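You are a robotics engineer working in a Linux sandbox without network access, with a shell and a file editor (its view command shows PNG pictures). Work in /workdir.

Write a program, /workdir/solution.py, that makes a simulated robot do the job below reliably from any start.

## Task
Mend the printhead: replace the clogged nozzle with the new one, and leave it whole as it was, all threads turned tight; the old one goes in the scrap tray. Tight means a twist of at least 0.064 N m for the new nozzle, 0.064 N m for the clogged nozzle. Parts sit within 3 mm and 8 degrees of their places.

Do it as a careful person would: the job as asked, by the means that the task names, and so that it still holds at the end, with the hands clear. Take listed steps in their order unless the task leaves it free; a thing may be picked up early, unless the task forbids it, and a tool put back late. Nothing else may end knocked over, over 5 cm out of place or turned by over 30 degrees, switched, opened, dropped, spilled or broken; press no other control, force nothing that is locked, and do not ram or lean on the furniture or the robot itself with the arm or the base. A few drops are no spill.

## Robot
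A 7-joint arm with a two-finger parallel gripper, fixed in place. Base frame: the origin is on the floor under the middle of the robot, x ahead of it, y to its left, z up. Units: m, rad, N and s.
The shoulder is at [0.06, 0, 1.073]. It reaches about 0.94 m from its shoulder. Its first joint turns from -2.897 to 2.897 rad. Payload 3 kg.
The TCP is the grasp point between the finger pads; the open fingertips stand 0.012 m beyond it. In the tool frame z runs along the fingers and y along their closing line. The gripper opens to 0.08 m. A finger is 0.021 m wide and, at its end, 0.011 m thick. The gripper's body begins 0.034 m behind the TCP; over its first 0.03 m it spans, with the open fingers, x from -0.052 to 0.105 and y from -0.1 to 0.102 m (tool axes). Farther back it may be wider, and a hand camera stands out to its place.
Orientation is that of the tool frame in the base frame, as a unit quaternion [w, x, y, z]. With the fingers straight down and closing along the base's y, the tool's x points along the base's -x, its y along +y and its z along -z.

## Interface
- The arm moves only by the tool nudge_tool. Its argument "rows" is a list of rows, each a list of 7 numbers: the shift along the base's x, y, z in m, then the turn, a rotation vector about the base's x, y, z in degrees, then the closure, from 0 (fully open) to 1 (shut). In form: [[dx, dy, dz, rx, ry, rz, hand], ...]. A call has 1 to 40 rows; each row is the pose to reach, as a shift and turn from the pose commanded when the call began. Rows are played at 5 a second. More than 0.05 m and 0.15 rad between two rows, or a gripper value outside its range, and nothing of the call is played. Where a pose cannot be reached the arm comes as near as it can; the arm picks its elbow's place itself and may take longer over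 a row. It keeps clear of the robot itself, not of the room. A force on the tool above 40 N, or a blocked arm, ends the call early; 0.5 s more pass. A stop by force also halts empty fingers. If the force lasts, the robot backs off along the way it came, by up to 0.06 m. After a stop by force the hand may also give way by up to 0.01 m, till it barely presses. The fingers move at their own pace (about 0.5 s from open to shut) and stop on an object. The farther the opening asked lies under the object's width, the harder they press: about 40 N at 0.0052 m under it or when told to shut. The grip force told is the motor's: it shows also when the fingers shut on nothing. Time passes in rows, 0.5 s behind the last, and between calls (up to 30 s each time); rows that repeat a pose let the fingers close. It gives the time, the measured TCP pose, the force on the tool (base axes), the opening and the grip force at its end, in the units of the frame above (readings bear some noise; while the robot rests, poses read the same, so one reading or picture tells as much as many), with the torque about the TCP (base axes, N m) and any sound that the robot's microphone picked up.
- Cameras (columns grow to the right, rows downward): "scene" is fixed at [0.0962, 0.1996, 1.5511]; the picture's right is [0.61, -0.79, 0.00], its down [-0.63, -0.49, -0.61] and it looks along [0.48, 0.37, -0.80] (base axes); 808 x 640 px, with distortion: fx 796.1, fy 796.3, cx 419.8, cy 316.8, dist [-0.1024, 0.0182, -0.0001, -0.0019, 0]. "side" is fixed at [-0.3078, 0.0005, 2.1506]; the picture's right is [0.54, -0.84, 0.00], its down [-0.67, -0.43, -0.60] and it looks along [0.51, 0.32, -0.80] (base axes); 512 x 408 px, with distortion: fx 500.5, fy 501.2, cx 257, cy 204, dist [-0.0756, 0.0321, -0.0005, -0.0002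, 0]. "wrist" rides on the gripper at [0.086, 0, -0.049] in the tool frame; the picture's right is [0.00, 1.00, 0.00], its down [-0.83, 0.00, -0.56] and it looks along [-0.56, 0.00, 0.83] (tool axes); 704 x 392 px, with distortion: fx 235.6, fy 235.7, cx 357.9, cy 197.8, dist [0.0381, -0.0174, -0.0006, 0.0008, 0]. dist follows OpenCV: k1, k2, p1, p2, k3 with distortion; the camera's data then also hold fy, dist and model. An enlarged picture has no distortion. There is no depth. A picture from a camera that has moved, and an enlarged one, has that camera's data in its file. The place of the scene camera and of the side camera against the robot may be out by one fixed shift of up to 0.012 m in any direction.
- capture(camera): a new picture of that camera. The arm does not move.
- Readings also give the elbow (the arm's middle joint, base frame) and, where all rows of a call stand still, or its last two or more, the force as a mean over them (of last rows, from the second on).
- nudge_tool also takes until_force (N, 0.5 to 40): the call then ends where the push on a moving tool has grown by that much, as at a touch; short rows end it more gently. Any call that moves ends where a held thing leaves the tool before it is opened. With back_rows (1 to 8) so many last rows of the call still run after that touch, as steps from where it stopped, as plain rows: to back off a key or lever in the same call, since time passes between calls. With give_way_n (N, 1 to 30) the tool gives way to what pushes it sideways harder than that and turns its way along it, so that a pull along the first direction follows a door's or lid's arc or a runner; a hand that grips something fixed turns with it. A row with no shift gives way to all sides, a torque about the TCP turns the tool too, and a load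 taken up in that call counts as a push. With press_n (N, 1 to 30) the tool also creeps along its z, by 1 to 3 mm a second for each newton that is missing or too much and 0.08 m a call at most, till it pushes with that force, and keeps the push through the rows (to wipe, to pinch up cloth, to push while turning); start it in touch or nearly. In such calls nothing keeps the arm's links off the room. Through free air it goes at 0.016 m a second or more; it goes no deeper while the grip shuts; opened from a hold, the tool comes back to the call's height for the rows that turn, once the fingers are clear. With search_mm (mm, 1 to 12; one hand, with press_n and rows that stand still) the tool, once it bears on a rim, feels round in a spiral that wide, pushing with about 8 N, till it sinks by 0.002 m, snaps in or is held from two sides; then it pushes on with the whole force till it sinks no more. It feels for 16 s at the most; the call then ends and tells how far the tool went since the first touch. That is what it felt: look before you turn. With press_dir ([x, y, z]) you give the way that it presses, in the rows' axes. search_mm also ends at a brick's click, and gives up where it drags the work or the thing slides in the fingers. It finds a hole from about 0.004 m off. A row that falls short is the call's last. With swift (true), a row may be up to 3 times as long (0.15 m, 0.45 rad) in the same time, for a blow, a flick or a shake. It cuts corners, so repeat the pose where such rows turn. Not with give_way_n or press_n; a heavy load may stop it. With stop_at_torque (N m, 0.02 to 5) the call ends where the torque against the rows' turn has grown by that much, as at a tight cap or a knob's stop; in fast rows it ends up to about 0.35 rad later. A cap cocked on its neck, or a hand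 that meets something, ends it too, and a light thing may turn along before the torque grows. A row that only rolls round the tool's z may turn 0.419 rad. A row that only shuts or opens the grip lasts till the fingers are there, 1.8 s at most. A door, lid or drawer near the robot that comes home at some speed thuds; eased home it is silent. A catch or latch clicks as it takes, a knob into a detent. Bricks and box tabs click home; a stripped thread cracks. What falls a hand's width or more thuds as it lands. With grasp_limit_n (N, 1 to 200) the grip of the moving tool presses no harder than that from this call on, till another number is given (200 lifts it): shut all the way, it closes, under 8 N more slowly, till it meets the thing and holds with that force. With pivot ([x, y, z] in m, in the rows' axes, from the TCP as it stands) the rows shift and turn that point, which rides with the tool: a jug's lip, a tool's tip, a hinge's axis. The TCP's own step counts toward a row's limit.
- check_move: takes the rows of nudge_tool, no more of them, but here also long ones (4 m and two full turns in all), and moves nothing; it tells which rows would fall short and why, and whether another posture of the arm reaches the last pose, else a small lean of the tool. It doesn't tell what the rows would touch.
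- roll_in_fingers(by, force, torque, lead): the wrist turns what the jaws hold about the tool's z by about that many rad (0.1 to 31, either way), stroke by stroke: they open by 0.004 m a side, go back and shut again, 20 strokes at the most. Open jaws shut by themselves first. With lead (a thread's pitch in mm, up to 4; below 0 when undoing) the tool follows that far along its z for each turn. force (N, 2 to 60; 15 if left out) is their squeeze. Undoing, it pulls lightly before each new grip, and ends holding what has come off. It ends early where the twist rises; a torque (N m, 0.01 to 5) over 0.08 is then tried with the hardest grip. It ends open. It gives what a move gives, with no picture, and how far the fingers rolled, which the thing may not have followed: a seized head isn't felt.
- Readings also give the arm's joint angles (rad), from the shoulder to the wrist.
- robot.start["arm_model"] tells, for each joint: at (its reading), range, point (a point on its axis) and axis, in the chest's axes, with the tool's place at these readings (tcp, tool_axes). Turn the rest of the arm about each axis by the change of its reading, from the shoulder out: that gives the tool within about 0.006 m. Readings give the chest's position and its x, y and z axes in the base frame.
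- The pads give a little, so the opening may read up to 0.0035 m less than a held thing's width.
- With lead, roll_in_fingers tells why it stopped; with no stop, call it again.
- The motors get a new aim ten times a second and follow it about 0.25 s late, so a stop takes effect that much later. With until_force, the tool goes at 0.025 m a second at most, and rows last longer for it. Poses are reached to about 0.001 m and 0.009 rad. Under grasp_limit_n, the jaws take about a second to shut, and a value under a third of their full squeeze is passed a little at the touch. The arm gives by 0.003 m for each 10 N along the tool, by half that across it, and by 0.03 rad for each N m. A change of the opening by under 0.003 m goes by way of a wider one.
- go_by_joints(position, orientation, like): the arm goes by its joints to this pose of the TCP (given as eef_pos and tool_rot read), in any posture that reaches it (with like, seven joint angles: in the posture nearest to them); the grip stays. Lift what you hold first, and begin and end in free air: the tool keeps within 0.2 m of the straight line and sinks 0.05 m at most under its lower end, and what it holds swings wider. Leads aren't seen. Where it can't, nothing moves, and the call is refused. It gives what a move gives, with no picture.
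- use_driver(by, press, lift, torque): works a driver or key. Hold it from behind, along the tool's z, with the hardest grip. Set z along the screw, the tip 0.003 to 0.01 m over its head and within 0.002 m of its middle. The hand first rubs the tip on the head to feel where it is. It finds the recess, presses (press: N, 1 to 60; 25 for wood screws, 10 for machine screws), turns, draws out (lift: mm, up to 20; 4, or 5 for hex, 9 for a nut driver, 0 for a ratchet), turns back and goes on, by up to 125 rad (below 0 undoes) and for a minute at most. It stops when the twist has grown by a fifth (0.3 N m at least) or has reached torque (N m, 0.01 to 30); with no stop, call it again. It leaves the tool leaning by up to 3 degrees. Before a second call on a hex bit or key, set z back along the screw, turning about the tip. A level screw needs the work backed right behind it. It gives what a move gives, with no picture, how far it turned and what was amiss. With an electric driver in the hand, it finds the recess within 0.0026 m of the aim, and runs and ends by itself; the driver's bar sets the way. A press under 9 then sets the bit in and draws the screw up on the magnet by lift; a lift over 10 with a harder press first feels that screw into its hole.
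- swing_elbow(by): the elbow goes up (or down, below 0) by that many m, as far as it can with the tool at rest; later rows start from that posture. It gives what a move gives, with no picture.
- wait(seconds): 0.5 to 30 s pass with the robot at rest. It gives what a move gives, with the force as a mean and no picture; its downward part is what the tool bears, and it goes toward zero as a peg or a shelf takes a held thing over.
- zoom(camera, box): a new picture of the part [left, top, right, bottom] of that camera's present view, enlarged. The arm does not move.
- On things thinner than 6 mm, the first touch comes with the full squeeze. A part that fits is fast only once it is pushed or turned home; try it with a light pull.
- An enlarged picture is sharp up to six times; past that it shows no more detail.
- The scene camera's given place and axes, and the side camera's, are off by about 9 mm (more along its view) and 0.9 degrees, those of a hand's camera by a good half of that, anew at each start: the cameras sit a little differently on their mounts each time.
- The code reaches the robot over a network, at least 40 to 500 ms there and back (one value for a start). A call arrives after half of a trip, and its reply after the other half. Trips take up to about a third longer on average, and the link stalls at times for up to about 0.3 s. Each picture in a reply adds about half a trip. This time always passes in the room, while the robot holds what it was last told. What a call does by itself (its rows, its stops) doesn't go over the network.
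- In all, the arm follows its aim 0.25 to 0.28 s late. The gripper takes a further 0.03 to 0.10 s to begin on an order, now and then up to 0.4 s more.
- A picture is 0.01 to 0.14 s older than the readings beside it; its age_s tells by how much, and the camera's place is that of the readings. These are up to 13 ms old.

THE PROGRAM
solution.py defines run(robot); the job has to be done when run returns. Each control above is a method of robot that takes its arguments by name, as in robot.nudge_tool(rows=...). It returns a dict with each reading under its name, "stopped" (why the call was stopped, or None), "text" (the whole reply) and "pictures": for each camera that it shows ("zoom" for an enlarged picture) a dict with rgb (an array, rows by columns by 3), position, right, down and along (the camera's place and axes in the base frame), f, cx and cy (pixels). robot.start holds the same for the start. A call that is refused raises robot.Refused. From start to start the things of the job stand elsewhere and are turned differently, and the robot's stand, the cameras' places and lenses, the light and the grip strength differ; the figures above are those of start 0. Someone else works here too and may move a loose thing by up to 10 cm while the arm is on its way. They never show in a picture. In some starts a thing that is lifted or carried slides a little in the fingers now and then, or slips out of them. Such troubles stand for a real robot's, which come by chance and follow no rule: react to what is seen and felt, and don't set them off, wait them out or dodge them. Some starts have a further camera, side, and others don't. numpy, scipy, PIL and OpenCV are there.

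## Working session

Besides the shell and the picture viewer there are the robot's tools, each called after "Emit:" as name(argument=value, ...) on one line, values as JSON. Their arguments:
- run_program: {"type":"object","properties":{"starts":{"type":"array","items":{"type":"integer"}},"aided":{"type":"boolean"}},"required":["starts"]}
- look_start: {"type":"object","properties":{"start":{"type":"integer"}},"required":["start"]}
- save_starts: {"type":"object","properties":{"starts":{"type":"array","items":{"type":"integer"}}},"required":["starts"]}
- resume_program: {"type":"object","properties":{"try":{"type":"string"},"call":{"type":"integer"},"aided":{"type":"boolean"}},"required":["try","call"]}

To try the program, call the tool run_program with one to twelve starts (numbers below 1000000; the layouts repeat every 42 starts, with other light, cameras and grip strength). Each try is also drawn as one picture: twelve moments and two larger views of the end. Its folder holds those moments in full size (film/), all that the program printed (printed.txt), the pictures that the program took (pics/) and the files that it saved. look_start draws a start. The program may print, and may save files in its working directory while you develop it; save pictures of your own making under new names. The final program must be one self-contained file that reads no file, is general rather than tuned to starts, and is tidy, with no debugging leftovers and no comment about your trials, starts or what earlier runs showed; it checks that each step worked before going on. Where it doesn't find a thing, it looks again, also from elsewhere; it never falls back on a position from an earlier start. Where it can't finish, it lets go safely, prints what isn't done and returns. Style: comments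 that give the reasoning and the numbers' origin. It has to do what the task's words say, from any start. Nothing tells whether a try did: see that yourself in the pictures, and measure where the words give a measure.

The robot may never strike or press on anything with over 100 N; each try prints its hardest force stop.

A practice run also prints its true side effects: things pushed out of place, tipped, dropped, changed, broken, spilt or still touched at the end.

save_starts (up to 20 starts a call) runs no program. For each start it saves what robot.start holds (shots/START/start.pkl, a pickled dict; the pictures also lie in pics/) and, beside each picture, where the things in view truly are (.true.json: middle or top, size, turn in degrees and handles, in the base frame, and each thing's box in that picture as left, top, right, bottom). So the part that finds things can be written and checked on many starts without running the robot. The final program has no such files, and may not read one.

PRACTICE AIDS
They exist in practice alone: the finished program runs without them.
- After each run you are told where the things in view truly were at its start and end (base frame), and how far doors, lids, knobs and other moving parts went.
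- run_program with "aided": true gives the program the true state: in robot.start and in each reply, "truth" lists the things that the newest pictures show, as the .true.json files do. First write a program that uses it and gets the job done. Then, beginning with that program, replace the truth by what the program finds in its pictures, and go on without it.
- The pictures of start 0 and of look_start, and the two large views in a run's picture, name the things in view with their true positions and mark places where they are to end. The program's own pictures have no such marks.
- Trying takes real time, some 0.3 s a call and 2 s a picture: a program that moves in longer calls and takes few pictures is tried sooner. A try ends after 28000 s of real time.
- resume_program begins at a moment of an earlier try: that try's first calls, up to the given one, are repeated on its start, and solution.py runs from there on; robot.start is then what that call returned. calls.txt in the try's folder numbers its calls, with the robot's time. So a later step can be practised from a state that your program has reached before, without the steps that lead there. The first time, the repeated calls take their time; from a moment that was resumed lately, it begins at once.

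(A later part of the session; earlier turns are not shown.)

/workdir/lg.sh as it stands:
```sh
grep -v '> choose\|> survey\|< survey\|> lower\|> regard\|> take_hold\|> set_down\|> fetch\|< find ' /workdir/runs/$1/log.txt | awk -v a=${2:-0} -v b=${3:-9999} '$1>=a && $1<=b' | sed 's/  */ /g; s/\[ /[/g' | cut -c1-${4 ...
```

```bash
cd /workdir; sh lg.sh 039_start102 20 400 200 | grep -v 'fit cover 3\|fit clogged nozzle 3\|fit new nozzle 3\| > locate\| < locate\| > find' | uniq
```

```text
 21 35 fit cover 6 P([732.4 -17. 817.9] ax[0. 0. 1.]) 0.87
 21 35 < find_printhead True
 21 35 > take_cover_off
 21 35 > reach_over cover 0.0000
 22 35 < choose ([732.4 -17. 817.9], z[0. 0. -1.]x[-1. 0.03 0. ])
 28 47 . nudge {'until_force': 3.5} -> [0.7322, -0.0176, 0.8163] F [0.2, -0.3, 0.0] op 0.0523 | 
 30 49 > lift_off cover P([732.4 -17. 817.9] ax[0. 0. 1.])
 31 51 . nudge {'grasp_limit_n': 20} -> [0.7324, -0.0171, 0.8178] F [0.7, 0.5, 0.2] op 0.0331 | 
 31 51 grasp P([-0. 0. -0.1] ax[0.002 -0.006 -1. ]) tilt 0.1 world P([732.4 -17.1 817.9] ax[0. 0. 1.]) ([0.733, -0.017, 0.818], 'tilt', 0, 'yaw', -45.0)
 32 54 ~ heater cover [0.733, -0.017, 0.818] -> [0.733, -0.017, 0.871] tilt 0
 32 54 . nudge {} -> [0.7322, -0.017, 0.8703] F [0.9, 0.3, -0.3] op 0.0331 pop | 
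 33 54 grasp P([-0. -0. -0.1] ax[0.002 -0.006 -1. ]) tilt 0.1 world P([732.2 -17. 870.4] ax[-0. 0. 1.]) ([0.733, -0.017, 0.871], 'tilt', 0, 'yaw', -45.0)
 33 54 > park
 34 54 < choose ([825.4 -149.1 759.5], z[-0. 0. -1.]x[-0.94 0.34 0. ])
 35 58 ~ heater cover [0.733, -0.017, 0.871] -> [0.85, -0.188, 0.756] tilt 90
 35 58 . nudge {} -> [0.8057, -0.1204, 0.846] F [-0.3, -1.8, -0.6] op 0.0 | stopped in row 13: the held thing left the tool; the command 
 36 60 ! park Setback('the cover is not in the fingers')
 36 60 ! take_cover_off Setback('the cover is not in the fingers')
 38 63 . nudge {'until_force': 15} -> [0.8057, -0.1195, 0.8856] F [0.1, 0.1, 0.2] op 0.0343 | 
 38 63 > take_cover_off
 48 73 > inspect cover [848.8 -190.4 756.9]
 54 89 < inspect P([849.5 -188.7 756.4] ax[-0.29 0.957 0.028])
 54 89 truth ([0.849, -0.188, 0.756], 'tilt', 90, 'yaw', -100.0)
 54 89 < take_cover_off True
 54 89 > unscrew
 54 89 > reach_over clogged nozzle 0.0080
 55 89 < choose ([732.4 -17. 833.9], z[0. 0. -1.]x[-1. 0.03 0. ])
 61 101 . nudge {'until_force': 3.5} -> [0.7321, -0.0165, 0.833] F [-0.1, 0.6, 0.6] op 0.0331 | 
 65 168 . roll_ {'by': -18.84955592153876, 'force': 25, 'lead': -1.0} -> [0.7323, -0.017, 0.837] F [-1.2, 0.3, 0.1] op 0.0235 -16.406 6 | [-0.613, 0.831, 0.691, 1.679, -0.67, 0.88, -3.452]
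 66 186 ~ clogged nozzle [0.733, -0.017, 0.823] -> [0.733, -0.017, 0.829] tilt 0
 66 186 . roll_ {'by': -18.84955592153876, 'force': 25, 'lead': -1.0} -> [0.7331, -0.0161, 0.8428] F [1.2, -0.1, -1.0] op 0.0146 -3.142 2 | it has come off its thread and is still held [-0.606, 0.817,
 66 186 > lift_off clogged nozzle P([733.1 -16.1 834.8] ax[0. 0. 1.])
 67 187 . nudge {'grasp_limit_n': 25} -> [0.7332, -0.0161, 0.8427] F [-0.1, 0.3, -0.5] op 0.0146 | 
 67 187 grasp P([-0. -0. 7.9] ax[-0.006 0.011 -1. ]) tilt -0.3 world P([733.2 -16.2 834.8] ax[0. 0. 1.]) ([0.733, -0.017, 0.829], 'tilt', 0, 'yaw', -7.0)
 68 189 ~ clogged nozzle [0.733, -0.017, 0.829] -> [0.732, -0.017, 0.85] tilt 0
 70 192 . swing {'by': 0.4} -> [0.733, -0.0158, 0.8631] F [-1.4, -0.3, -0.8] op 0.0146 | row 1 [-0.396, 0.689, 0.431, 1.689, -0.368, 0.855, -2.527]
 71 192 grasp P([-0. -0. 7.9] ax[-0.006 0.011 -1. ]) tilt -0.3 world P([732.9 -15.8 855.2] ax[0.002 -0.002 1. ]) ([0.733, -0.016, 0.85], 'tilt', 1, 'yaw', -69.0)
 71 192 < unscrew True
 71 192 > scrap_old
 72 192 < choose ([828.8 14.9 777.9], z[0. 0. -1.]x[-0.52 -0.85 0. ])
 73 198 ~ clogged nozzle [0.733, -0.016, 0.85] -> [0.829, 0.015, 0.818] tilt 0
 74 198 grasp P([-0. -0. 7.9] ax[-0.006 0.011 -1. ]) tilt -0.3 world P([828.7 14.7 825.9] ax[-0.003 0.017 1. ]) ([0.829, 0.015, 0.818], 'tilt', 0, 'yaw', -166.0)
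 76 201 ~ clogged nozzle [0.829, 0.015, 0.818] -> [0.83, 0.014, 0.764] tilt 0
 76 201 . nudge {'until_force': 2.5} -> [0.8296, 0.0139, 0.7795] F [-0.9, -0.1, 1.5] op 0.0146 | stopped in row 12: the force on the tool changed by as much 
 78 205 < scrap_old False
 78 205 > scrap_old
 88 215 > inspect clogged nozzle [825.8 13.5 776.5]
 94 232 < inspect P([829.6 14.5 770.3] ax[-0. -0. 1.])
 94 232 truth ([0.83, 0.014, 0.764], 'tilt', 0, 'yaw', -167.0)
 95 232 < scrap_old True
 95 232 > fit_new
105 244 > inspect new nozzle [530.1 23.1 768.1]
111 261 < inspect P([530.5 23.7 766.1] ax[0. 0. 1.])
111 261 truth ([0.53, 0.024, 0.76], 'tilt', 0, 'yaw', 11.0)
111 261 > pick new nozzle P([530.5 23.7 766.1] ax[0. 0. 1.])
112 261 < choose ([530.5 23.7 771.1], z[0. 0. -1.]x[-0.71 0.71 0. ])
116 268 fit new nozzle 1 P([530.7 23.4 766.1] ax[0. 0. 1.]) 0.96
118 272 . nudge {'until_force': 3.5} -> [0.53, 0.0244, 0.7712] F [0.2, -0.6, -0.4] op 0.0335 | 
122 277 . nudge {'grasp_limit_n': 25} -> [0.5295, 0.0228, 0.771] F [-0.1, -0.5, 1.1] op 0.0149 | 
122 277 grasp P([-0.1 0. 4.9] ax[0.006 0.004 -1. ]) tilt 0.3 world P([529.5 22.8 766.1] ax[-0. 0. 1.]) ([0.53, 0.023, 0.761], 'tilt', 0, 'yaw', 10.0)
123 279 ~ new nozzle [0.53, 0.023, 0.761] -> [0.53, 0.024, 0.81] tilt 0
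124 279 grasp P([-0.1 0. 4.9] ax[0.006 0.004 -1. ]) tilt 0.3 world P([529.9 23.9 815.4] ax[-0. 0. 1.]) ([0.53, 0.024, 0.81], 'tilt', 0, 'yaw', 10.0)
124 279 > mount
125 279 < choose ([732.4 -17.1 832.8], z[-0.01 0. -1. ]x[-1. 0. 0.01])
126 284 ~ new nozzle [0.53, 0.024, 0.81] -> [0.732, -0.018, 0.865] tilt 0
127 284 grasp P([-0.1 0. 4.9] ax[0.006 0.004 -1. ]) tilt 0.3 world P([731.9 -17.9 870.7] ax[-0.008 0. 1. ]) ([0.732, -0.018, 0.865], 'tilt', 0, 'yaw', 55.0)
128 286 ~ new nozzle [0.732, -0.018, 0.865] -> [0.733, -0.017, 0.843] tilt 0
131 290 ~ new nozzle [0.732, -0.016, 0.843] -> [0.733, -0.017, 0.824] tilt 0
131 290 . nudge {'until_force': 6} -> [0.7325, -0.0168, 0.8346] F [-1.1, 1.2, -0.3] op 0.0149 | stopped in row 7: the force on the tool changed by as much a 
133 292 < fit_new False
133 292 > fit_new
138 299 fit new nozzle 2 P([732.6 -16.8 829.7] ax[0.012 0.006 1. ]) 0.94
138 299 truth ([0.733, -0.017, 0.824], 'tilt', 0, 'yaw', 55.0)
138 299 > tighten 0.0037
138 299 > reach_over new nozzle 0.0107
139 299 < choose ([732.4 -17. 836.7], z[0. 0. -1.]x[-1. 0.03 0. ])
145 309 . nudge {'until_force': 3.5} -> [0.7325, -0.0174, 0.8377] F [0.4, -1.3, -0.4] op 0.033 | 
149 361 . roll_ {'by': 12.566370614359172, 'force': 25, 'lead': 1.0, 'torque': 0.12} -> [0.7328, -0.0171, 0.8344] F [0.6, -0.4, 0.4] op 0.0247 12.566 6 | [0.044, 0.681, -0.077, 1.717, 0.08, 0.738, -0.
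150 404 . roll_ {'by': 12.566370614359172, 'force': 25, 'lead': 1.0, 'torque': 0.12} -> [0.7323, -0.0173, 0.8328] F [0.7, 0.1, -0.2] op 0.0244 6.196 6 | the twist at the wrist rose to the torque asked
151 416 . roll_ {'by': 12.566370614359172, 'force': 25, 'lead': 1.0, 'torque': 0.12} -> [0.7321, -0.0174, 0.8327] F [-0.1, 0.9, 0.2] op 0.0244 0.035 2 | the twist at the wrist rose to the torque asked
152 417 < tighten True
152 417 < fit_new True
152 417 > put_cover_on
162 427 > inspect cover [848.8 -190.3 756.7]
168 445 < inspect P([849.4 -188.7 756.6] ax[-0.288 0.957 0.026])
168 445 truth ([0.849, -0.188, 0.756], 'tilt', 90, 'yaw', -100.0)
168 445 > pick cover P([849.4 -188.7 756.6] ax[-0.288 0.957 0.026])
169 445 < choose ([849.4 -188.7 756.6], z[0.07 -0.25 -0.97]x[-0.28 0.92 -0.26])
175 454 fit cover 1 P([849.5 -188.8 756.6] ax[-0.288 0.957 0.026]) 0.96
177 459 . nudge {'until_force': 3.5} -> [0.8496, -0.1872, 0.7567] F [-0.9, 0.2, -0.4] op 0.0519 | 
180 462 . nudge {'grasp_limit_n': 20} -> [0.8495, -0.1883, 0.7565] F [0.0, -0.6, 0.9] op 0.0336 | 
180 462 grasp P([-0.3 -0. -0. ] ax[0.959 0.004 -0.284]) tilt 73.5 world P([849.6 -188.6 756.6] ax[-0.288 0.957 0.026]) ([0.849, -0.188, 0.756], 'tilt', 90, 'yaw', -76.0)
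181 464 ~ heater cover [0.849, -0.188, 0.756] -> [0.849, -0.189, 0.806] tilt 90
182 464 grasp P([-0.3 -0. -0. ] ax[0.959 0.004 -0.284]) tilt 73.5 world P([848.8 -189.4 806.6] ax[-0.289 0.957 0.024]) ([0.849, -0.189, 0.806], 'tilt', 90, 'yaw', -26.0)
182 464 > mount
183 464 < choose ([732.4 -17. 820.2], z[-0.27 0.92 -0.28]x[-0.08 0.27 0.96])
184 470 ~ heater cover [0.849, -0.189, 0.806] -> [0.728, -0.002, 0.885] tilt 34
185 470 grasp P([7.3 0. -2.3] ax[0.959 0.004 -0.284]) tilt 73.5 world P([732.7 -17.6 892.9] ax[0.001 0.005 1. ]) ([0.728, -0.002, 0.885], 'tilt', 34, 'yaw', 117.0)
186 471 ~ heater cover [0.728, -0.002, 0.885] -> [0.728, -0.001, 0.857] tilt 33
189 475 ~ heater cover [0.728, -0.001, 0.856] -> [0.729, -0.003, 0.842] tilt 34
189 475 . nudge {'until_force': 6} -> [0.733, -0.0182, 0.8424] F [-0.3, -0.8, 0.4] op 0.0321 | stopped in row 7: the force on the tool changed by as much a 
190 480 . nudge {'press_n': 4, 'press_dir': [0, 0, -1], 'search_mm': 5} -> [0.7318, -0.0194, 0.8414] F [0.1, -0.5, 1.1] op 0.0321 | stopped in row 3: it sank and bears again, or is held from t 
190 480 ! mount Setback('the cover did not go onto the printhead')
190 480 ! put_cover_on Setback('the cover did not go onto the printhead')
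191 482 ~ heater cover [0.728, -0.004, 0.841] -> [0.727, -0.004, 0.88] tilt 35
191 482 . nudge {'until_force': 15} -> [0.7313, -0.0192, 0.8808] F [0.2, -0.4, -0.2] op 0.0321 | 
191 482 > put_cover_on
191 482 > mount
192 482 < choose ([732.4 -16.9 812.2], z[-0.27 0.92 -0.28]x[-0.08 0.27 0.96])
193 483 ~ heater cover [0.727, -0.004, 0.88] -> [0.728, -0.001, 0.878] tilt 35
194 483 grasp P([15. 0. -4.6] ax[0.959 0.004 -0.284]) tilt 73.5 world P([732.2 -17. 893.9] ax[0.002 -0.002 1. ]) ([0.728, -0.001, 0.878], 'tilt', 35, 'yaw', 119.0)
195 484 ~ heater cover [0.728, -0.001, 0.878] -> [0.729, -0.002, 0.848] tilt 35
198 488 ~ heater cover [0.728, -0.002, 0.847] -> [0.729, -0.002, 0.841] tilt 35
198 488 . nudge {'until_force': 6} -> [0.7332, -0.018, 0.8421] F [-0.3, -1.8, 0.0] op 0.0318 | stopped in row 4: the force on the tool changed by as much a 
199 497 ~ heater cover [0.729, -0.002, 0.841] -> [0.729, -0.005, 0.839] tilt 35
199 497 . nudge {'press_n': 4, 'press_dir': [0, 0, -1], 'search_mm': 5} -> [0.7331, -0.0211, 0.8394] F [0.3, -0.2, 1.2] op 0.0318 | stopped in row 3: it sank and bears again, or is held from t 
199 497 ! mount Setback('the cover did not go onto the printhead')
199 497 ! put_cover_on Setback('the cover did not go onto the printhead')
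200 499 ~ heater cover [0.729, -0.005, 0.839] -> [0.729, -0.006, 0.879] tilt 36
200 499 . nudge {'until_force': 15} -> [0.7332, -0.0213, 0.8796] F [-0.2, -0.3, -0.1] op 0.0318 | 
200 499 > put_cover_on
200 499 > mount
200 499 > park
201 499 < choose ([832.7 -113.7 758. ], z[0.34 -0. -0.94]x[-0.94 0. -0.34])
202 512 ~ heater cover [0.729, -0.005, 0.879] -> [0.835, -0.113, 0.797] tilt 129
203 512 grasp P([17.1 0. 1.1] ax[0.959 0.004 -0.284]) tilt 73.5 world P([817.2 -113.3 806.7] ax[-0.998 0.002 -0.058]) ([0.835, -0.113, 0.796], 'tilt', 129, 'yaw', -20.0)
204 514 ~ heater cover [0.835, -0.113, 0.796] -> [0.834, -0.113, 0.765] tilt 128
204 514 . nudge {'until_force': 2.5} -> [0.8321, -0.1134, 0.7811] F [0.3, 0.6, 0.3] op 0.0317 | stopped in row 8: the force on the tool changed by as much a 
204 514 ! lower Setback('the hand met something on its way down')
204 514 ! set_down Setback('the hand met something on its way down')
204 514 ! park Setback('the hand met something on its way down')
204 514 ! mount Setback('the hand met something on its way down')
204 514 ! put_cover_on Setback('the hand met something on its way down')
205 516 ~ heater cover [0.834, -0.113, 0.765] -> [0.834, -0.113, 0.805] tilt 128
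205 516 . nudge {'until_force': 15} -> [0.8322, -0.1132, 0.8216] F [-0.2, 0.7, 0.5] op 0.0317 | 
205 516 > put_cover_on
205 516 > mount
205 516 > park
206 516 < choose ([756.4 -169. 764. ], z[0.26 -0.22 -0.94]x[-0.72 0.6 -0.34])
207 526 ~ heater cover [0.834, -0.113, 0.805] -> [0.759, -0.171, 0.803] tilt 128
208 526 grasp P([17.1 0. 1.1] ax[0.959 0.004 -0.284]) tilt 73.5 world P([745.6 -159.6 812.5] ax[-0.763 0.644 -0.062]) ([0.759, -0.171, 0.803], 'tilt', 128, 'yaw', -61.0)
209 529 ~ heater cover [0.759, -0.171, 0.803] -> [0.757, -0.17, 0.765] tilt 128
209 529 . nudge {'until_force': 2.5} -> [0.7559, -0.1695, 0.781] F [-0.8, 0.0, 1.3] op 0.0317 | stopped in row 10: the force on the tool changed by as much 
209 529 ! lower Setback('the hand met something on its way down')
209 529 ! set_down Setback('the hand met something on its way down')
209 529 ! park Setback('the hand met something on its way down')
209 529 ! mount Setback('the hand met something on its way down')
209 529 ! put_cover_on Setback('the hand met something on its way down')
210 532 ~ heater cover [0.757, -0.17, 0.765] -> [0.758, -0.17, 0.805] tilt 128
210 532 . nudge {'until_force': 15} -> [0.7565, -0.1696, 0.821] F [-0.1, 0.1, -0.6] op 0.0317 | 
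210 532 > put_cover_on
210 532 > mount
210 532 > park
211 532 < choose ([795.5 -137.2 764. ], z[0.32 -0.12 -0.94]x[-0.88 0.32 -0.34])
212 540 ~ heater cover [0.758, -0.17, 0.804] -> [0.796, -0.138, 0.803] tilt 128
213 540 grasp P([17.1 -0. 1.1] ax[0.959 0.004 -0.284]) tilt 73.5 world P([780.1 -132.3 812.6] ax[-0.935 0.35 -0.061]) ([0.796, -0.137, 0.803], 'tilt', 128, 'yaw', -41.0)
214 543 ~ heater cover [0.796, -0.137, 0.803] -> [0.797, -0.137, 0.764] tilt 127
214 543 . nudge {'until_force': 2.5} -> [0.7955, -0.1364, 0.7809] F [-0.2, 1.2, 1.7] op 0.0317 | stopped in row 9: the force on the tool changed by as much a 
214 543 ! lower Setback('the hand met something on its way down')
214 543 ! set_down Setback('the hand met something on its way down')
214 543 ! park Setback('the hand met something on its way down')
214 543 ! mount Setback('the hand met something on its way down')
214 543 ! put_cover_on Setback('the hand met something on its way down')
215 545 ~ heater cover [0.797, -0.137, 0.764] -> [0.797, -0.136, 0.804] tilt 127
215 545 . nudge {'until_force': 15} -> [0.7956, -0.1361, 0.8205] F [0.3, -0.4, 0.0] op 0.0317 | 
215 545 > put_cover_on
215 545 > mount
215 545 > park
216 545 < choose ([679.7 -104.7 764. ], z[0.34 -0. -0.94]x[-0.94 0. -0.34])
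217 556 ~ heater cover [0.797, -0.136, 0.804] -> [0.681, -0.104, 0.803] tilt 127
218 556 grasp P([17.1 -0. 1.1] ax[0.959 0.004 -0.284]) tilt 73.5 world P([664.1 -104.7 812.9] ax[-0.999 -0.005 -0.054]) ([0.681, -0.104, 0.803], 'tilt', 127, 'yaw', -21.0)
219 559 ~ heater cover [0.681, -0.104, 0.803] -> [0.681, -0.105, 0.764] tilt 126
219 559 . nudge {'until_force': 2.5} -> [0.68, -0.1048, 0.7803] F [0.1, -0.3, 0.5] op 0.0317 | stopped in row 10: the force on the tool changed by as much 
219 559 ! lower Setback('the hand met something on its way down')
219 559 ! set_down Setback('the hand met something on its way down')
219 559 ! park Setback('the hand met something on its way down')
219 559 ! mount Setback('the hand met something on its way down')
219 559 ! put_cover_on Setback('the hand met something on its way down')
220 561 ~ heater cover [0.681, -0.105, 0.764] -> [0.68, -0.104, 0.804] tilt 126
220 561 . nudge {'until_force': 15} -> [0.6789, -0.1046, 0.8205] F [0.4, 0.5, 0.8] op 0.0317 | 
220 561 > put_cover_on
220 561 > mount
220 561 > park
221 561 < choose ([739.3 -130.1 764. ], z[0.26 0.22 -0.94]x[-0.72 -0.6 -0.34])
222 570 ~ heater cover [0.68, -0.104, 0.804] -> [0.74, -0.129, 0.803] tilt 126
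223 570 grasp P([17.1 -0. 1.1] ax[0.959 0.004 -0.284]) tilt 73.5 world P([727.4 -140.4 811.8] ax[-0.768 -0.638 -0.062]) ([0.74, -0.13, 0.803], 'tilt', 126, 'yaw', 18.0)
224 573 ~ heater cover [0.74, -0.13, 0.803] -> [0.741, -0.129, 0.764] tilt 125
224 573 . nudge {'until_force': 2.5} -> [0.7403, -0.1305, 0.7802] F [0.0, 0.0, -0.1] op 0.0317 | stopped in row 10: the force on the tool changed by as much 
224 573 ! lower Setback('the hand met something on its way down')
224 573 ! set_down Setback('the hand met something on its way down')
224 573 ! park Setback('the hand met something on its way down')
224 573 ! mount Setback('the hand met something on its way down')
224 573 ! put_cover_on Setback('the hand met something on its way down')
225 575 ~ heater cover [0.741, -0.129, 0.764] -> [0.741, -0.129, 0.804] tilt 125
225 575 . nudge {'until_force': 15} -> [0.7398, -0.1303, 0.8204] F [0.8, 0.5, 0.4] op 0.0317 | 
225 575 > put_cover_on
225 575 > mount
225 575 > park
226 575 < choose ([714.9 -135.1 764. ], z[0.32 0.12 -0.94]x[-0.88 -0.32 -0.34])
227 583 ~ heater cover [0.741, -0.129, 0.804] -> [0.716, -0.135, 0.803] tilt 125
228 583 grasp P([17.1 -0. 1.1] ax[0.959 0.004 -0.284]) tilt 73.5 world P([699.8 -140.9 812.4] ax[-0.938 -0.34 -0.063]) ([0.716, -0.135, 0.803], 'tilt', 125, 'yaw', -3.0)
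229 586 ~ heater cover [0.716, -0.135, 0.803] -> [0.716, -0.134, 0.764] tilt 125
229 586 . nudge {'until_force': 2.5} -> [0.715, -0.1349, 0.7803] F [0.3, 0.2, 0.0] op 0.0317 | stopped in row 10: the force on the tool changed by as much 
229 586 ! lower Setback('the hand met something on its way down')
229 586 ! set_down Setback('the hand met something on its way down')
229 586 ! park Setback('the hand met something on its way down')
229 586 ! mount Setback('the hand met something on its way down')
229 586 ! put_cover_on Setback('the hand met something on its way down')
230 588 ~ heater cover [0.716, -0.134, 0.764] -> [0.715, -0.135, 0.805] tilt 125
230 588 . nudge {'until_force': 15} -> [0.7146, -0.1354, 0.8204] F [0.6, 0.8, -1.1] op 0.0317 | 
230 588 > put_cover_on
230 588 > mount
230 588 > park
231 588 < choose ([661.7 -77.7 764. ], z[0.34 -0. -0.94]x[-0.94 0. -0.34])
232 597 ~ heater cover [0.716, -0.135, 0.805] -> [0.657, -0.09, 0.76] tilt 180
232 597 . nudge {} -> [0.6621, -0.0769, 0.8202] F [-0.9, -0.2, -0.5] op 0.0043 | stopped in row 7: the held thing left the tool; the commande 
233 599 ! park Setback('the cover is not in the fingers')
233 599 ! mount Setback('the cover is not in the fingers')
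233 599 ! put_cover_on Setback('the cover is not in the fingers')
235 602 . nudge {'until_force': 15} -> [0.6621, -0.0766, 0.8593] F [-0.4, 0.3, -0.5] op 0.0339 | 
235 602 > put_cover_on
245 612 > inspect cover [656.4 -90.2 763.9]
251 627 < inspect P([657.3 -89.6 760.9] ax[0.009 -0.006 -1. ])
251 627 truth ([0.657, -0.09, 0.76], 'tilt', 180, 'yaw', 4.0)
251 627 > pick cover P([657.3 -89.6 760.9] ax[0.009 -0.006 -1. ])
252 627 < choose ([657.3 -89.6 760.9], z[0.04 0.17 -0.98]x[0.25 0.95 0.17])
258 636 fit cover 1 P([657.5 -89.7 760.9] ax[0.009 -0.006 -1. ]) 0.84
260 641 . nudge {'until_force': 3.5} -> [0.6572, -0.0902, 0.7613] F [-1.3, 0.1, 0.4] op 0.0528 | 
264 646 . nudge {'grasp_limit_n': 20} -> [0.6568, -0.0899, 0.7613] F [-0.3, 0.1, -0.3] op 0.0336 | 
264 646 grasp P([0.3 0. 0.4] ax[-0.177 0.012 0.984]) tilt -169.8 world P([656.9 -89.5 760.9] ax[0.009 -0.006 -1. ]) ([0.657, -0.09, 0.76], 'tilt', 180, 'yaw', 4.0)
265 648 ~ heater cover [0.657, -0.09, 0.76] -> [0.657, -0.089, 0.81] tilt 180
266 648 grasp P([0.3 -0. 0.4] ax[-0.177 0.012 0.984]) tilt -169.8 world P([657.5 -88.9 810.8] ax[0.009 -0.006 -1. ]) ([0.657, -0.089, 0.81], 'tilt', 180, 'yaw', 4.0)
266 648 > mount
266 648 > park
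267 648 < choose ([607. 66.8 765.3], z[-0.34 0. -0.94]x[0.94 0. -0.34])
268 666 ~ heater cover [0.657, -0.089, 0.81] -> [0.614, 0.044, 0.846] tilt 154
269 668 ~ heater cover [0.614, 0.044, 0.846] -> [0.607, 0.066, 0.819] tilt 150
270 668 grasp P([0.3 -0. 0.4] ax[-0.177 0.012 0.984]) tilt -169.8 world P([607.1 66.3 819.5] ax[-0.504 -0.01 -0.864]) ([0.607, 0.066, 0.819], 'tilt', 150, 'yaw', -74.0)
271 672 ~ heater cover [0.607, 0.066, 0.819] -> [0.607, 0.068, 0.765] tilt 150
271 672 . nudge {'until_force': 2.5} -> [0.6071, 0.0676, 0.7661] F [-0.8, -0.1, 0.7] op 0.0336 | stopped in row 12: the force on the tool changed by as much 
272 673 ~ heater cover [0.607, 0.068, 0.765] -> [0.595, 0.067, 0.76] tilt 180
273 675 < put_cover_on False
273 675 > put_cover_on
283 689 > inspect cover [594.9 66.7 763.1]
289 708 < inspect P([594.8 67.3 760.7] ax[0.004 -0.003 -1. ])
289 708 truth ([0.595, 0.067, 0.76], 'tilt', 180, 'yaw', -70.0)
289 708 > pick cover P([594.8 67.3 760.7] ax[0.004 -0.003 -1. ])
290 708 < choose ([594.8 67.3 760.7], z[0.56 -0.32 -0.77]x[0.67 -0.38 0.64])
296 723 fit cover 1 P([594.6 67.4 760.7] ax[0.004 -0.003 -1. ]) 0.98
298 728 . nudge {'until_force': 3.5} -> [0.5949, 0.0671, 0.7599] F [0.9, 0.2, 0.9] op 0.0515 | 
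302 732 . nudge {'grasp_limit_n': 20} -> [0.5939, 0.0676, 0.7603] F [0.5, 0.4, -0.2] op 0.0333 | 
302 732 grasp P([1. -0. 0.3] ax[-0.639 0.003 0.769]) tilt -140.3 world P([594.7 67.1 760.7] ax[0.004 -0.003 -1. ]) ([0.595, 0.067, 0.76], 'tilt', 180, 'yaw', -70.0)
303 734 ~ heater cover [0.595, 0.067, 0.76] -> [0.594, 0.067, 0.81] tilt 180
304 734 grasp P([1. -0. 0.3] ax[-0.639 0.003 0.769]) tilt -140.3 world P([594.5 66.7 810.3] ax[0.004 -0.003 -1. ]) ([0.595, 0.067, 0.811], 'tilt', 180, 'yaw', -70.0)
304 734 > mount
304 734 > park
305 734 < choose ([791. -199.8 764.1], z[-0.06 0.34 -0.94]x[0.16 -0.93 -0.34])
306 749 ~ heater cover [0.595, 0.067, 0.811] -> [0.791, -0.2, 0.819] tilt 120
307 749 grasp P([1. 0. 0.3] ax[-0.639 0.003 0.769]) tilt -140.3 world P([791.2 -199.9 818.9] ax[-0.153 0.847 -0.508]) ([0.791, -0.2, 0.819], 'tilt', 120, 'yaw', -139.0)
308 753 ~ heater cover [0.791, -0.2, 0.819] -> [0.792, -0.2, 0.764] tilt 120
308 753 . nudge {'until_force': 2.5} -> [0.792, -0.1997, 0.7646] F [0.1, 0.7, 0.2] op 0.0333 | stopped in row 12: the force on the tool changed by as much 
309 754 ~ heater cover [0.792, -0.2, 0.764] -> [0.792, -0.212, 0.756] tilt 90
310 756 < put_cover_on False
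310 756 > put_cover_on
320 768 > inspect cover [790.3 -214.2 757. ]
326 785 < inspect P([791.6 -212.7 756.8] ax[-0.149 0.989 0.007])
326 785 truth ([0.792, -0.212, 0.756], 'tilt', 90, 'yaw', -171.0)
326 785 > pick cover P([791.6 -212.7 756.8] ax[-0.149 0.989 0.007])
327 785 < choose ([791.6 -212.7 756.9], z[0.1 -0.64 -0.77]x[0.11 -0.76 0.64])
333 801 fit cover 1 P([791.6 -212.7 756.8] ax[-0.149 0.989 0.007]) 0.83
335 806 . nudge {'until_force': 3.5} -> [0.7913, -0.2129, 0.7568] F [0.3, 0.5, -0.9] op 0.0521 | 
336 808 . nudge {'grasp_limit_n': 20} -> [0.7914, -0.2128, 0.7569] F [0.2, 0.2, 0.0] op 0.0334 | 
336 808 grasp P([-0.1 -0. 0.1] ax[-0.763 0.002 -0.647]) tilt -49.7 world P([791.4 -212.7 756.8] ax[-0.149 0.989 0.007]) ([0.791, -0.212, 0.757], 'tilt', 90, 'yaw', -171.0)
337 810 ~ heater cover [0.791, -0.212, 0.757] -> [0.791, -0.213, 0.806] tilt 90
338 810 grasp P([-0.1 -0. 0.1] ax[-0.763 0.002 -0.647]) tilt -49.7 world P([791.4 -213.9 806.2] ax[-0.149 0.989 0.007]) ([0.791, -0.213, 0.806], 'tilt', 90, 'yaw', -171.0)
338 810 > mount
338 810 > park
339 810 < choose ([618.4 -40.7 756.9], z[0.64 0. -0.77]x[0.77 0. 0.64])
340 825 ~ heater cover [0.791, -0.213, 0.806] -> [0.618, -0.039, 0.811] tilt 90
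341 825 grasp P([-0.1 -0. 0.1] ax[-0.763 0.002 -0.647]) tilt -49.7 world P([618.3 -39. 811.7] ax[-1. -0.004 0.001]) ([0.618, -0.039, 0.811], 'tilt', 90, 'yaw', -89.0)
342 828 ~ heater cover [0.618, -0.039, 0.811] -> [0.618, -0.041, 0.756] tilt 90
342 828 . nudge {'until_force': 2.5} -> [0.6182, -0.0413, 0.7567] F [-1.3, -0.3, 0.3] op 0.0334 | stopped in row 12: the force on the tool changed by as much 
344 832 < put_cover_on False
344 832 > put_cover_on
346 840 J [-2.384, 0.6, 2.37, 2.548, -0.463, 1.096, 0.386]
351 844 J [-2.297, 0.466, 2.278, 2.436, -0.403, 1.059, 0.316]
354 846 > inspect cover [619. -41.7 755.9]
355 856 J [-1.058, 0.682, 0.993, 2.126, -0.836, 0.794, -1.018]
357 861 J [-0.836, 0.517, 0.757, 2.154, -0.569, 0.682, 0.391]
360 865 < inspect P([617.9 -41.2 757. ] ax[-1. -0.009 0.002])
360 865 truth ([0.618, -0.041, 0.756], 'tilt', 90, 'yaw', -90.0)
360 865 > pick cover P([617.9 -41.2 757. ] ax[-1. -0.009 0.002])
361 865 < choose ([617.9 -41.2 757. ], z[0.26 0. -0.97]x[-0.97 -0.01 -0.26])
367 876 fit cover 1 P([618. -40.9 757. ] ax[-1. -0.009 0.002]) 0.78
369 881 . nudge {'until_force': 3.5} -> [0.6187, -0.041, 0.7579] F [0.4, 0.8, -0.1] op 0.0518 | 
373 886 . nudge {'grasp_limit_n': 20} -> [0.617, -0.0407, 0.7578] F [-0.5, 0.4, 0.0] op 0.0335 | 
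373 886 grasp P([-0.7 -0. 1. ] ax[0.965 -0.001 -0.262]) tilt 74.8 world P([617.9 -40.7 757. ] ax[-1. -0.009 0.002]) ([0.618, -0.041, 0.756], 'tilt', 90, 'yaw', -90.0)
374 888 ~ heater cover [0.618, -0.041, 0.756] -> [0.617, -0.04, 0.806] tilt 90
375 888 grasp P([-0.7 -0. 1. ] ax[0.965 -0.001 -0.262]) tilt 74.8 world P([617.8 -40.5 806.2] ax[-1. -0.009 0.004]) ([0.618, -0.04, 0.806], 'tilt', 90, 'yaw', -90.0)
375 888 > mount
376 888 < choose ([732.3 -17.9 820.9], z[0.2 0.94 -0.26]x[0.06 0.26 0.97])
377 894 ~ heater cover [0.618, -0.04, 0.806] -> [0.733, -0.017, 0.886] tilt 0
377 894 J [-1.145, 1.293, 1.121, 1.679, 0.278, 0.902, 1.182]
378 894 grasp P([-0.7 0. 1. ] ax[0.965 -0.001 -0.262]) tilt 74.8 world P([733.1 -17.5 885.6] ax[-0.007 0.002 1. ]) ([0.733, -0.017, 0.886], 'tilt', 0, 'yaw', 113.0)
379 895 ~ heater cover [0.733, -0.017, 0.886] -> [0.731, -0.016, 0.864] tilt 1
382 901 ~ heater cover [0.733, -0.018, 0.865] -> [0.733, -0.017, 0.818] tilt 1
382 901 . nudge {'until_force': 6} -> [0.7326, -0.0181, 0.8186] F [-0.8, -0.9, -1.1] op 0.0335 snap | 
384 904 < put_cover_on False
384 904 > put_cover_on
388 913 J [-0.677, 0.791, 0.78, 1.684, -0.665, 0.949, 0.382]
389 913 fit cover 2 P([732.7 -17. 817.8] ax[-0.006 0.005 1. ]) 0.86
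389 913 truth ([0.733, -0.017, 0.818], 'tilt', 0, 'yaw', 110.0)
389 913 < put_cover_on True
389 913 > check_scrap
390 915 J [-0.951, 0.394, 1.091, 1.847, -0.389, 1.134, 0.255]
395 920 J [-0.812, 0.531, 1.004, 1.669, -0.469, 1.208, 0.279]
397 922 J [-1.026, 0.405, 1.087, 1.838, -0.398, 1.143, 0.178]
398 922 < check_scrap True
399 929 J [-1.264, -0.239, 1.19, 2.224, 0.267, 1.018, -0.194]
```

View /workdir/runs/039_start102/film.png

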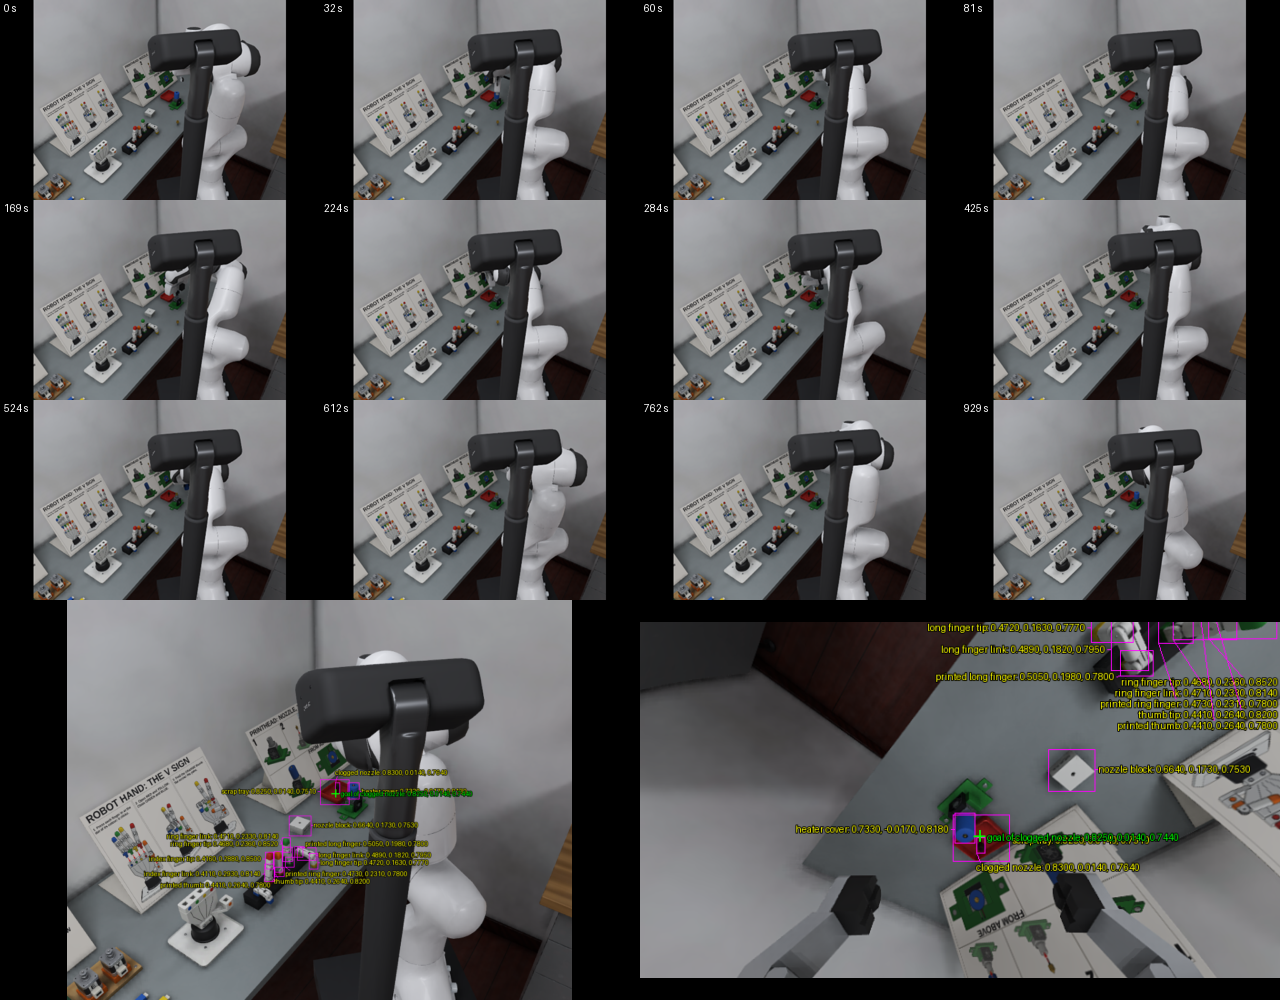

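```bash
cd /workdir; ls runs/039_start102/pics | grep zoom.png | tr '\n' ' '; grep -n zoom runs/039_start102/calls.txt | awk '{print $1}' | cut -d: -f2 | tr '\n' ' '; cat dev/t_reg2.py; cat dev/fv.py
```

```text
013_zoom.png 015_zoom.png 018_zoom.png 020_zoom.png 023_zoom.png 025_zoom.png 040_zoom.png 061_zoom.png 063_zoom.png 066_zoom.png 087_zoom.png 091_zoom.png 109_zoom.png 111_zoom.png 113_zoom.png 128_zoom.png 130_zoom.png 132_zoom.png 138_zoom.png 146_zoom.png 150_zoom.png 159_zoom.png 161_zoom.png 191_zoom.png 193_zoom.png 195_zoom.png 203_zoom.png 210_zoom.png 213_zoom.png 223_zoom.png 233_zoom.png 239_zoom.png 244_zoom.png 250_zoom.png 255_zoom.png 261_zoom.png 281_zoom.png 283_zoom.png 285_zoom.png 292_zoom.png 301_zoom.png 305_zoom.png 321_zoom.png 323_zoom.png 325_zoom.png 333_zoom.png 341_zoom.png 344_zoom.png 360_zoom.png 362_zoom.png 364_zoom.png 371_zoom.png 377_zoom.png 380_zoom.png 396_zoom.png 398_zoom.png 400_zoom.png 407_zoom.png 415_zoom.png 419_zoom.png 428_zoom.png 430_zoom.png 11 13 15 17 19 21 33 50 52 54 71 74 90 92 94 107 109 111 116 124 127 136 138 164 166 168 175 182 185 194 203 208 213 218 223 228 247 249 251 258 266 270 285 287 289 296 304 307 322 324 326 333 338 341 356 358 360 367 375 378 387 389 __name__='x'
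exec(open('/workdir/dev/t_reg.py').read())
class A: pass
def reg(s,pose,rot,view):
    h=Hand.__new__(Hand); h.arm=A(); h.arm.rot=rot; h.arm.p=np.zeros(3); h.arm.pose=(h.arm.p,rot); h.held=s; h.grasp=pose.seen_from(*h.arm.pose)
    h.camera=A(); h.camera.close_up=lambda *a:view
    h.regard(); return h.grasp.carried_by(*h.arm.pose)
for name,s,pose,rot,view,tr in cases():
    if not name.startswith(('021','018_start5','019_start16','019_start25','018_start6')): continue
    y=rot.apply(Y); out=[]
    t=time.time()
    for sl,asd,tip in ((0,0,0),(0.004,0,0),(0.009,0,0),(0.019,0,0),(0,0.005,0),(0.003,0,0.5)):
        down=unit(-UP+y[2]*y)
        g=reg(s,Pose(pose.p-sl*down-asd*np.cross(y,down),Rotation.from_rotvec(-tip*y)*pose.rot),rot,view)
        out.append(f"{np.linalg.norm(g.p-pose.p)*1e3:4.1f}/{np.degrees(angle_between(g.axis,pose.axis)):2.0f}")
    print(f"{name:16s} {s.name[:5]}",*out,f"{time.time()-t:.1f}s")
exec(open('/workdir/dev/all.py').read())
import pickle,sys,time
np.set_printoptions(suppress=True,precision=4,linewidth=180)
SH={s.name:s for s in (NEW,OLD,COVER)}
def ld(f):
    d=pickle.load(open(f,'rb')); lens=Lens(); lens.shift,lens.grey,lens.gain=d['shift'],d['grey'],d['gain']
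    V=[]
    for x in d['views']:
        v=View.__new__(View); v.__dict__.update(x); v.rgb=v.rgb.astype(np.float32); v.lens=lens; v.masks={}; V.append(v)
    P=lambda k:Pose(d[k][0],Rotation.from_quat(d[k][1]))
    return SH[d['shape']],P('guess'),P('got'),V,d
def draw(shape,pose,v,w=420,mask=True,gain=1.5):
    im=np.uint8((v.rgb*gain).clip(0,255))[...,::-1].copy()
    if mask: cv2.drawContours(im,cv2.findContours(v.mask(shape.colour),1,1)[0],-1,(255,255,0),1)
    cv2.drawContours(im,cv2.findContours(v.hand_mask(),1,1)[0],-1,(255,0,255),1)
    if pose is not None:
        for q in v.project(pose.place(outline(shape,pose,v)[0])): cv2.circle(im,(int(round(q[0])),int(round(q[1]))),1,(0,255,0),-1)
    im=im[:,352-210:352+210]
    return cv2.resize(im,(w,int(w*390/420)),interpolation=cv2.INTER_AREA)
def sheet(ims,cols=4,out='/workdir/c.png'):
    ims=ims+[ims[0]*0]*(-len(ims)%cols); cv2.imwrite(out,np.vstack([np.hstack(ims[i:i+cols]) for i in range(0,len(ims),cols)]))
if __name__=='__main__' and len(sys.argv)>2:
    ims=[]
    for n in sys.argv[2:]:
        s,g,p,V,d=ld(f'/workdir/runs/{sys.argv[1]}/fit{int(n):03d}.pkl'); ims+=[draw(s,p,v) for v in V]
    sheet(ims)
```

```bash
cd /workdir; cat dev/t_reg.py; python3 - <<'E'
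import cv2,numpy as np
ims=[cv2.resize(cv2.imread(f'runs/039_start102/pics/{n:03d}_zoom.png'),(600,334)) for n in (210,213,223,233,261,301)]
cv2.imwrite('c.png',np.vstack([np.hstack(ims[i:i+3]) for i in (0,3)]))
E
grep -h " grasp " runs/*/log.txt | wc -l
```

```text
exec(open('/workdir/dev/fv.py').read().split("if __name__")[0])
import glob,re,os
def cases():
    for run in sorted(glob.glob('/workdir/runs/01[6-9]*')+glob.glob('/workdir/runs/02*')):
        if not os.path.exists(run+'/log.txt'): continue
        L=open(run+'/log.txt').read().split('\n'); grasp=None
        for i,l in enumerate(L):
            if '> take_hold' in l:
                m=re.search(r'grasp P\(\[(.*?)\] ax\[(.*?)\]',L[i+1])
                if m: grasp=(np.array(m[1].split(),float)/1e3,np.array(m[2].split(),float))
            if '> regard' in l and grasp is not None:
                for k in L[i+1:i+5]:
                    if ' fit ' in k:
                        f=f'{run}/fit{int(k.split()[0]):03d}.pkl'
                        if os.path.exists(f):
                            s,g,p,V,d=ld(f); tp,q,op=d['tool']; rot=Rotation.from_quat([*q[1:],q[0]])
                            yield os.path.basename(run)+':'+k.split()[0],s,Pose(grasp[0],turn_between(UP,grasp[1])).carried_by(np.array(tp),rot),rot,V[0],d['truth']
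                        break
if __name__=='__main__':
  for name,s,pose,rot,view,tr in cases():
    x,y,z=rot.apply(np.eye(3)); down=-UP+(UP@y)*y
    o0=overlap(s,pose,view)
    sl=np.arange(-0.006,0.03,0.002)
    o1=[overlap(s,Pose(pose.p+a*down,pose.rot),view) for a in sl]
    o2={(a,t):overlap(s,Pose(pose.p+a*down,Rotation.from_rotvec(t*y)*pose.rot),view) for a in sl for t in np.arange(-3,4)*0.2}
    b=max(o2,key=o2.get)
    c=np.array(tr[0])-pose.p if tr else np.zeros(3)
    print(f"{name:18s} {s.name[:7]:7s} o0 {o0:.2f} slide {sl[np.argmax(o1)]*1e3:3.0f} {max(o1):.2f} both {b[0]*1e3:3.0f} {np.degrees(b[1]):3.0f} {o2[b]:.2f} truth dz {c[2]*1e3:.0f} dxy {np.hypot(*c[:2])*1e3:.0f}")
863
```

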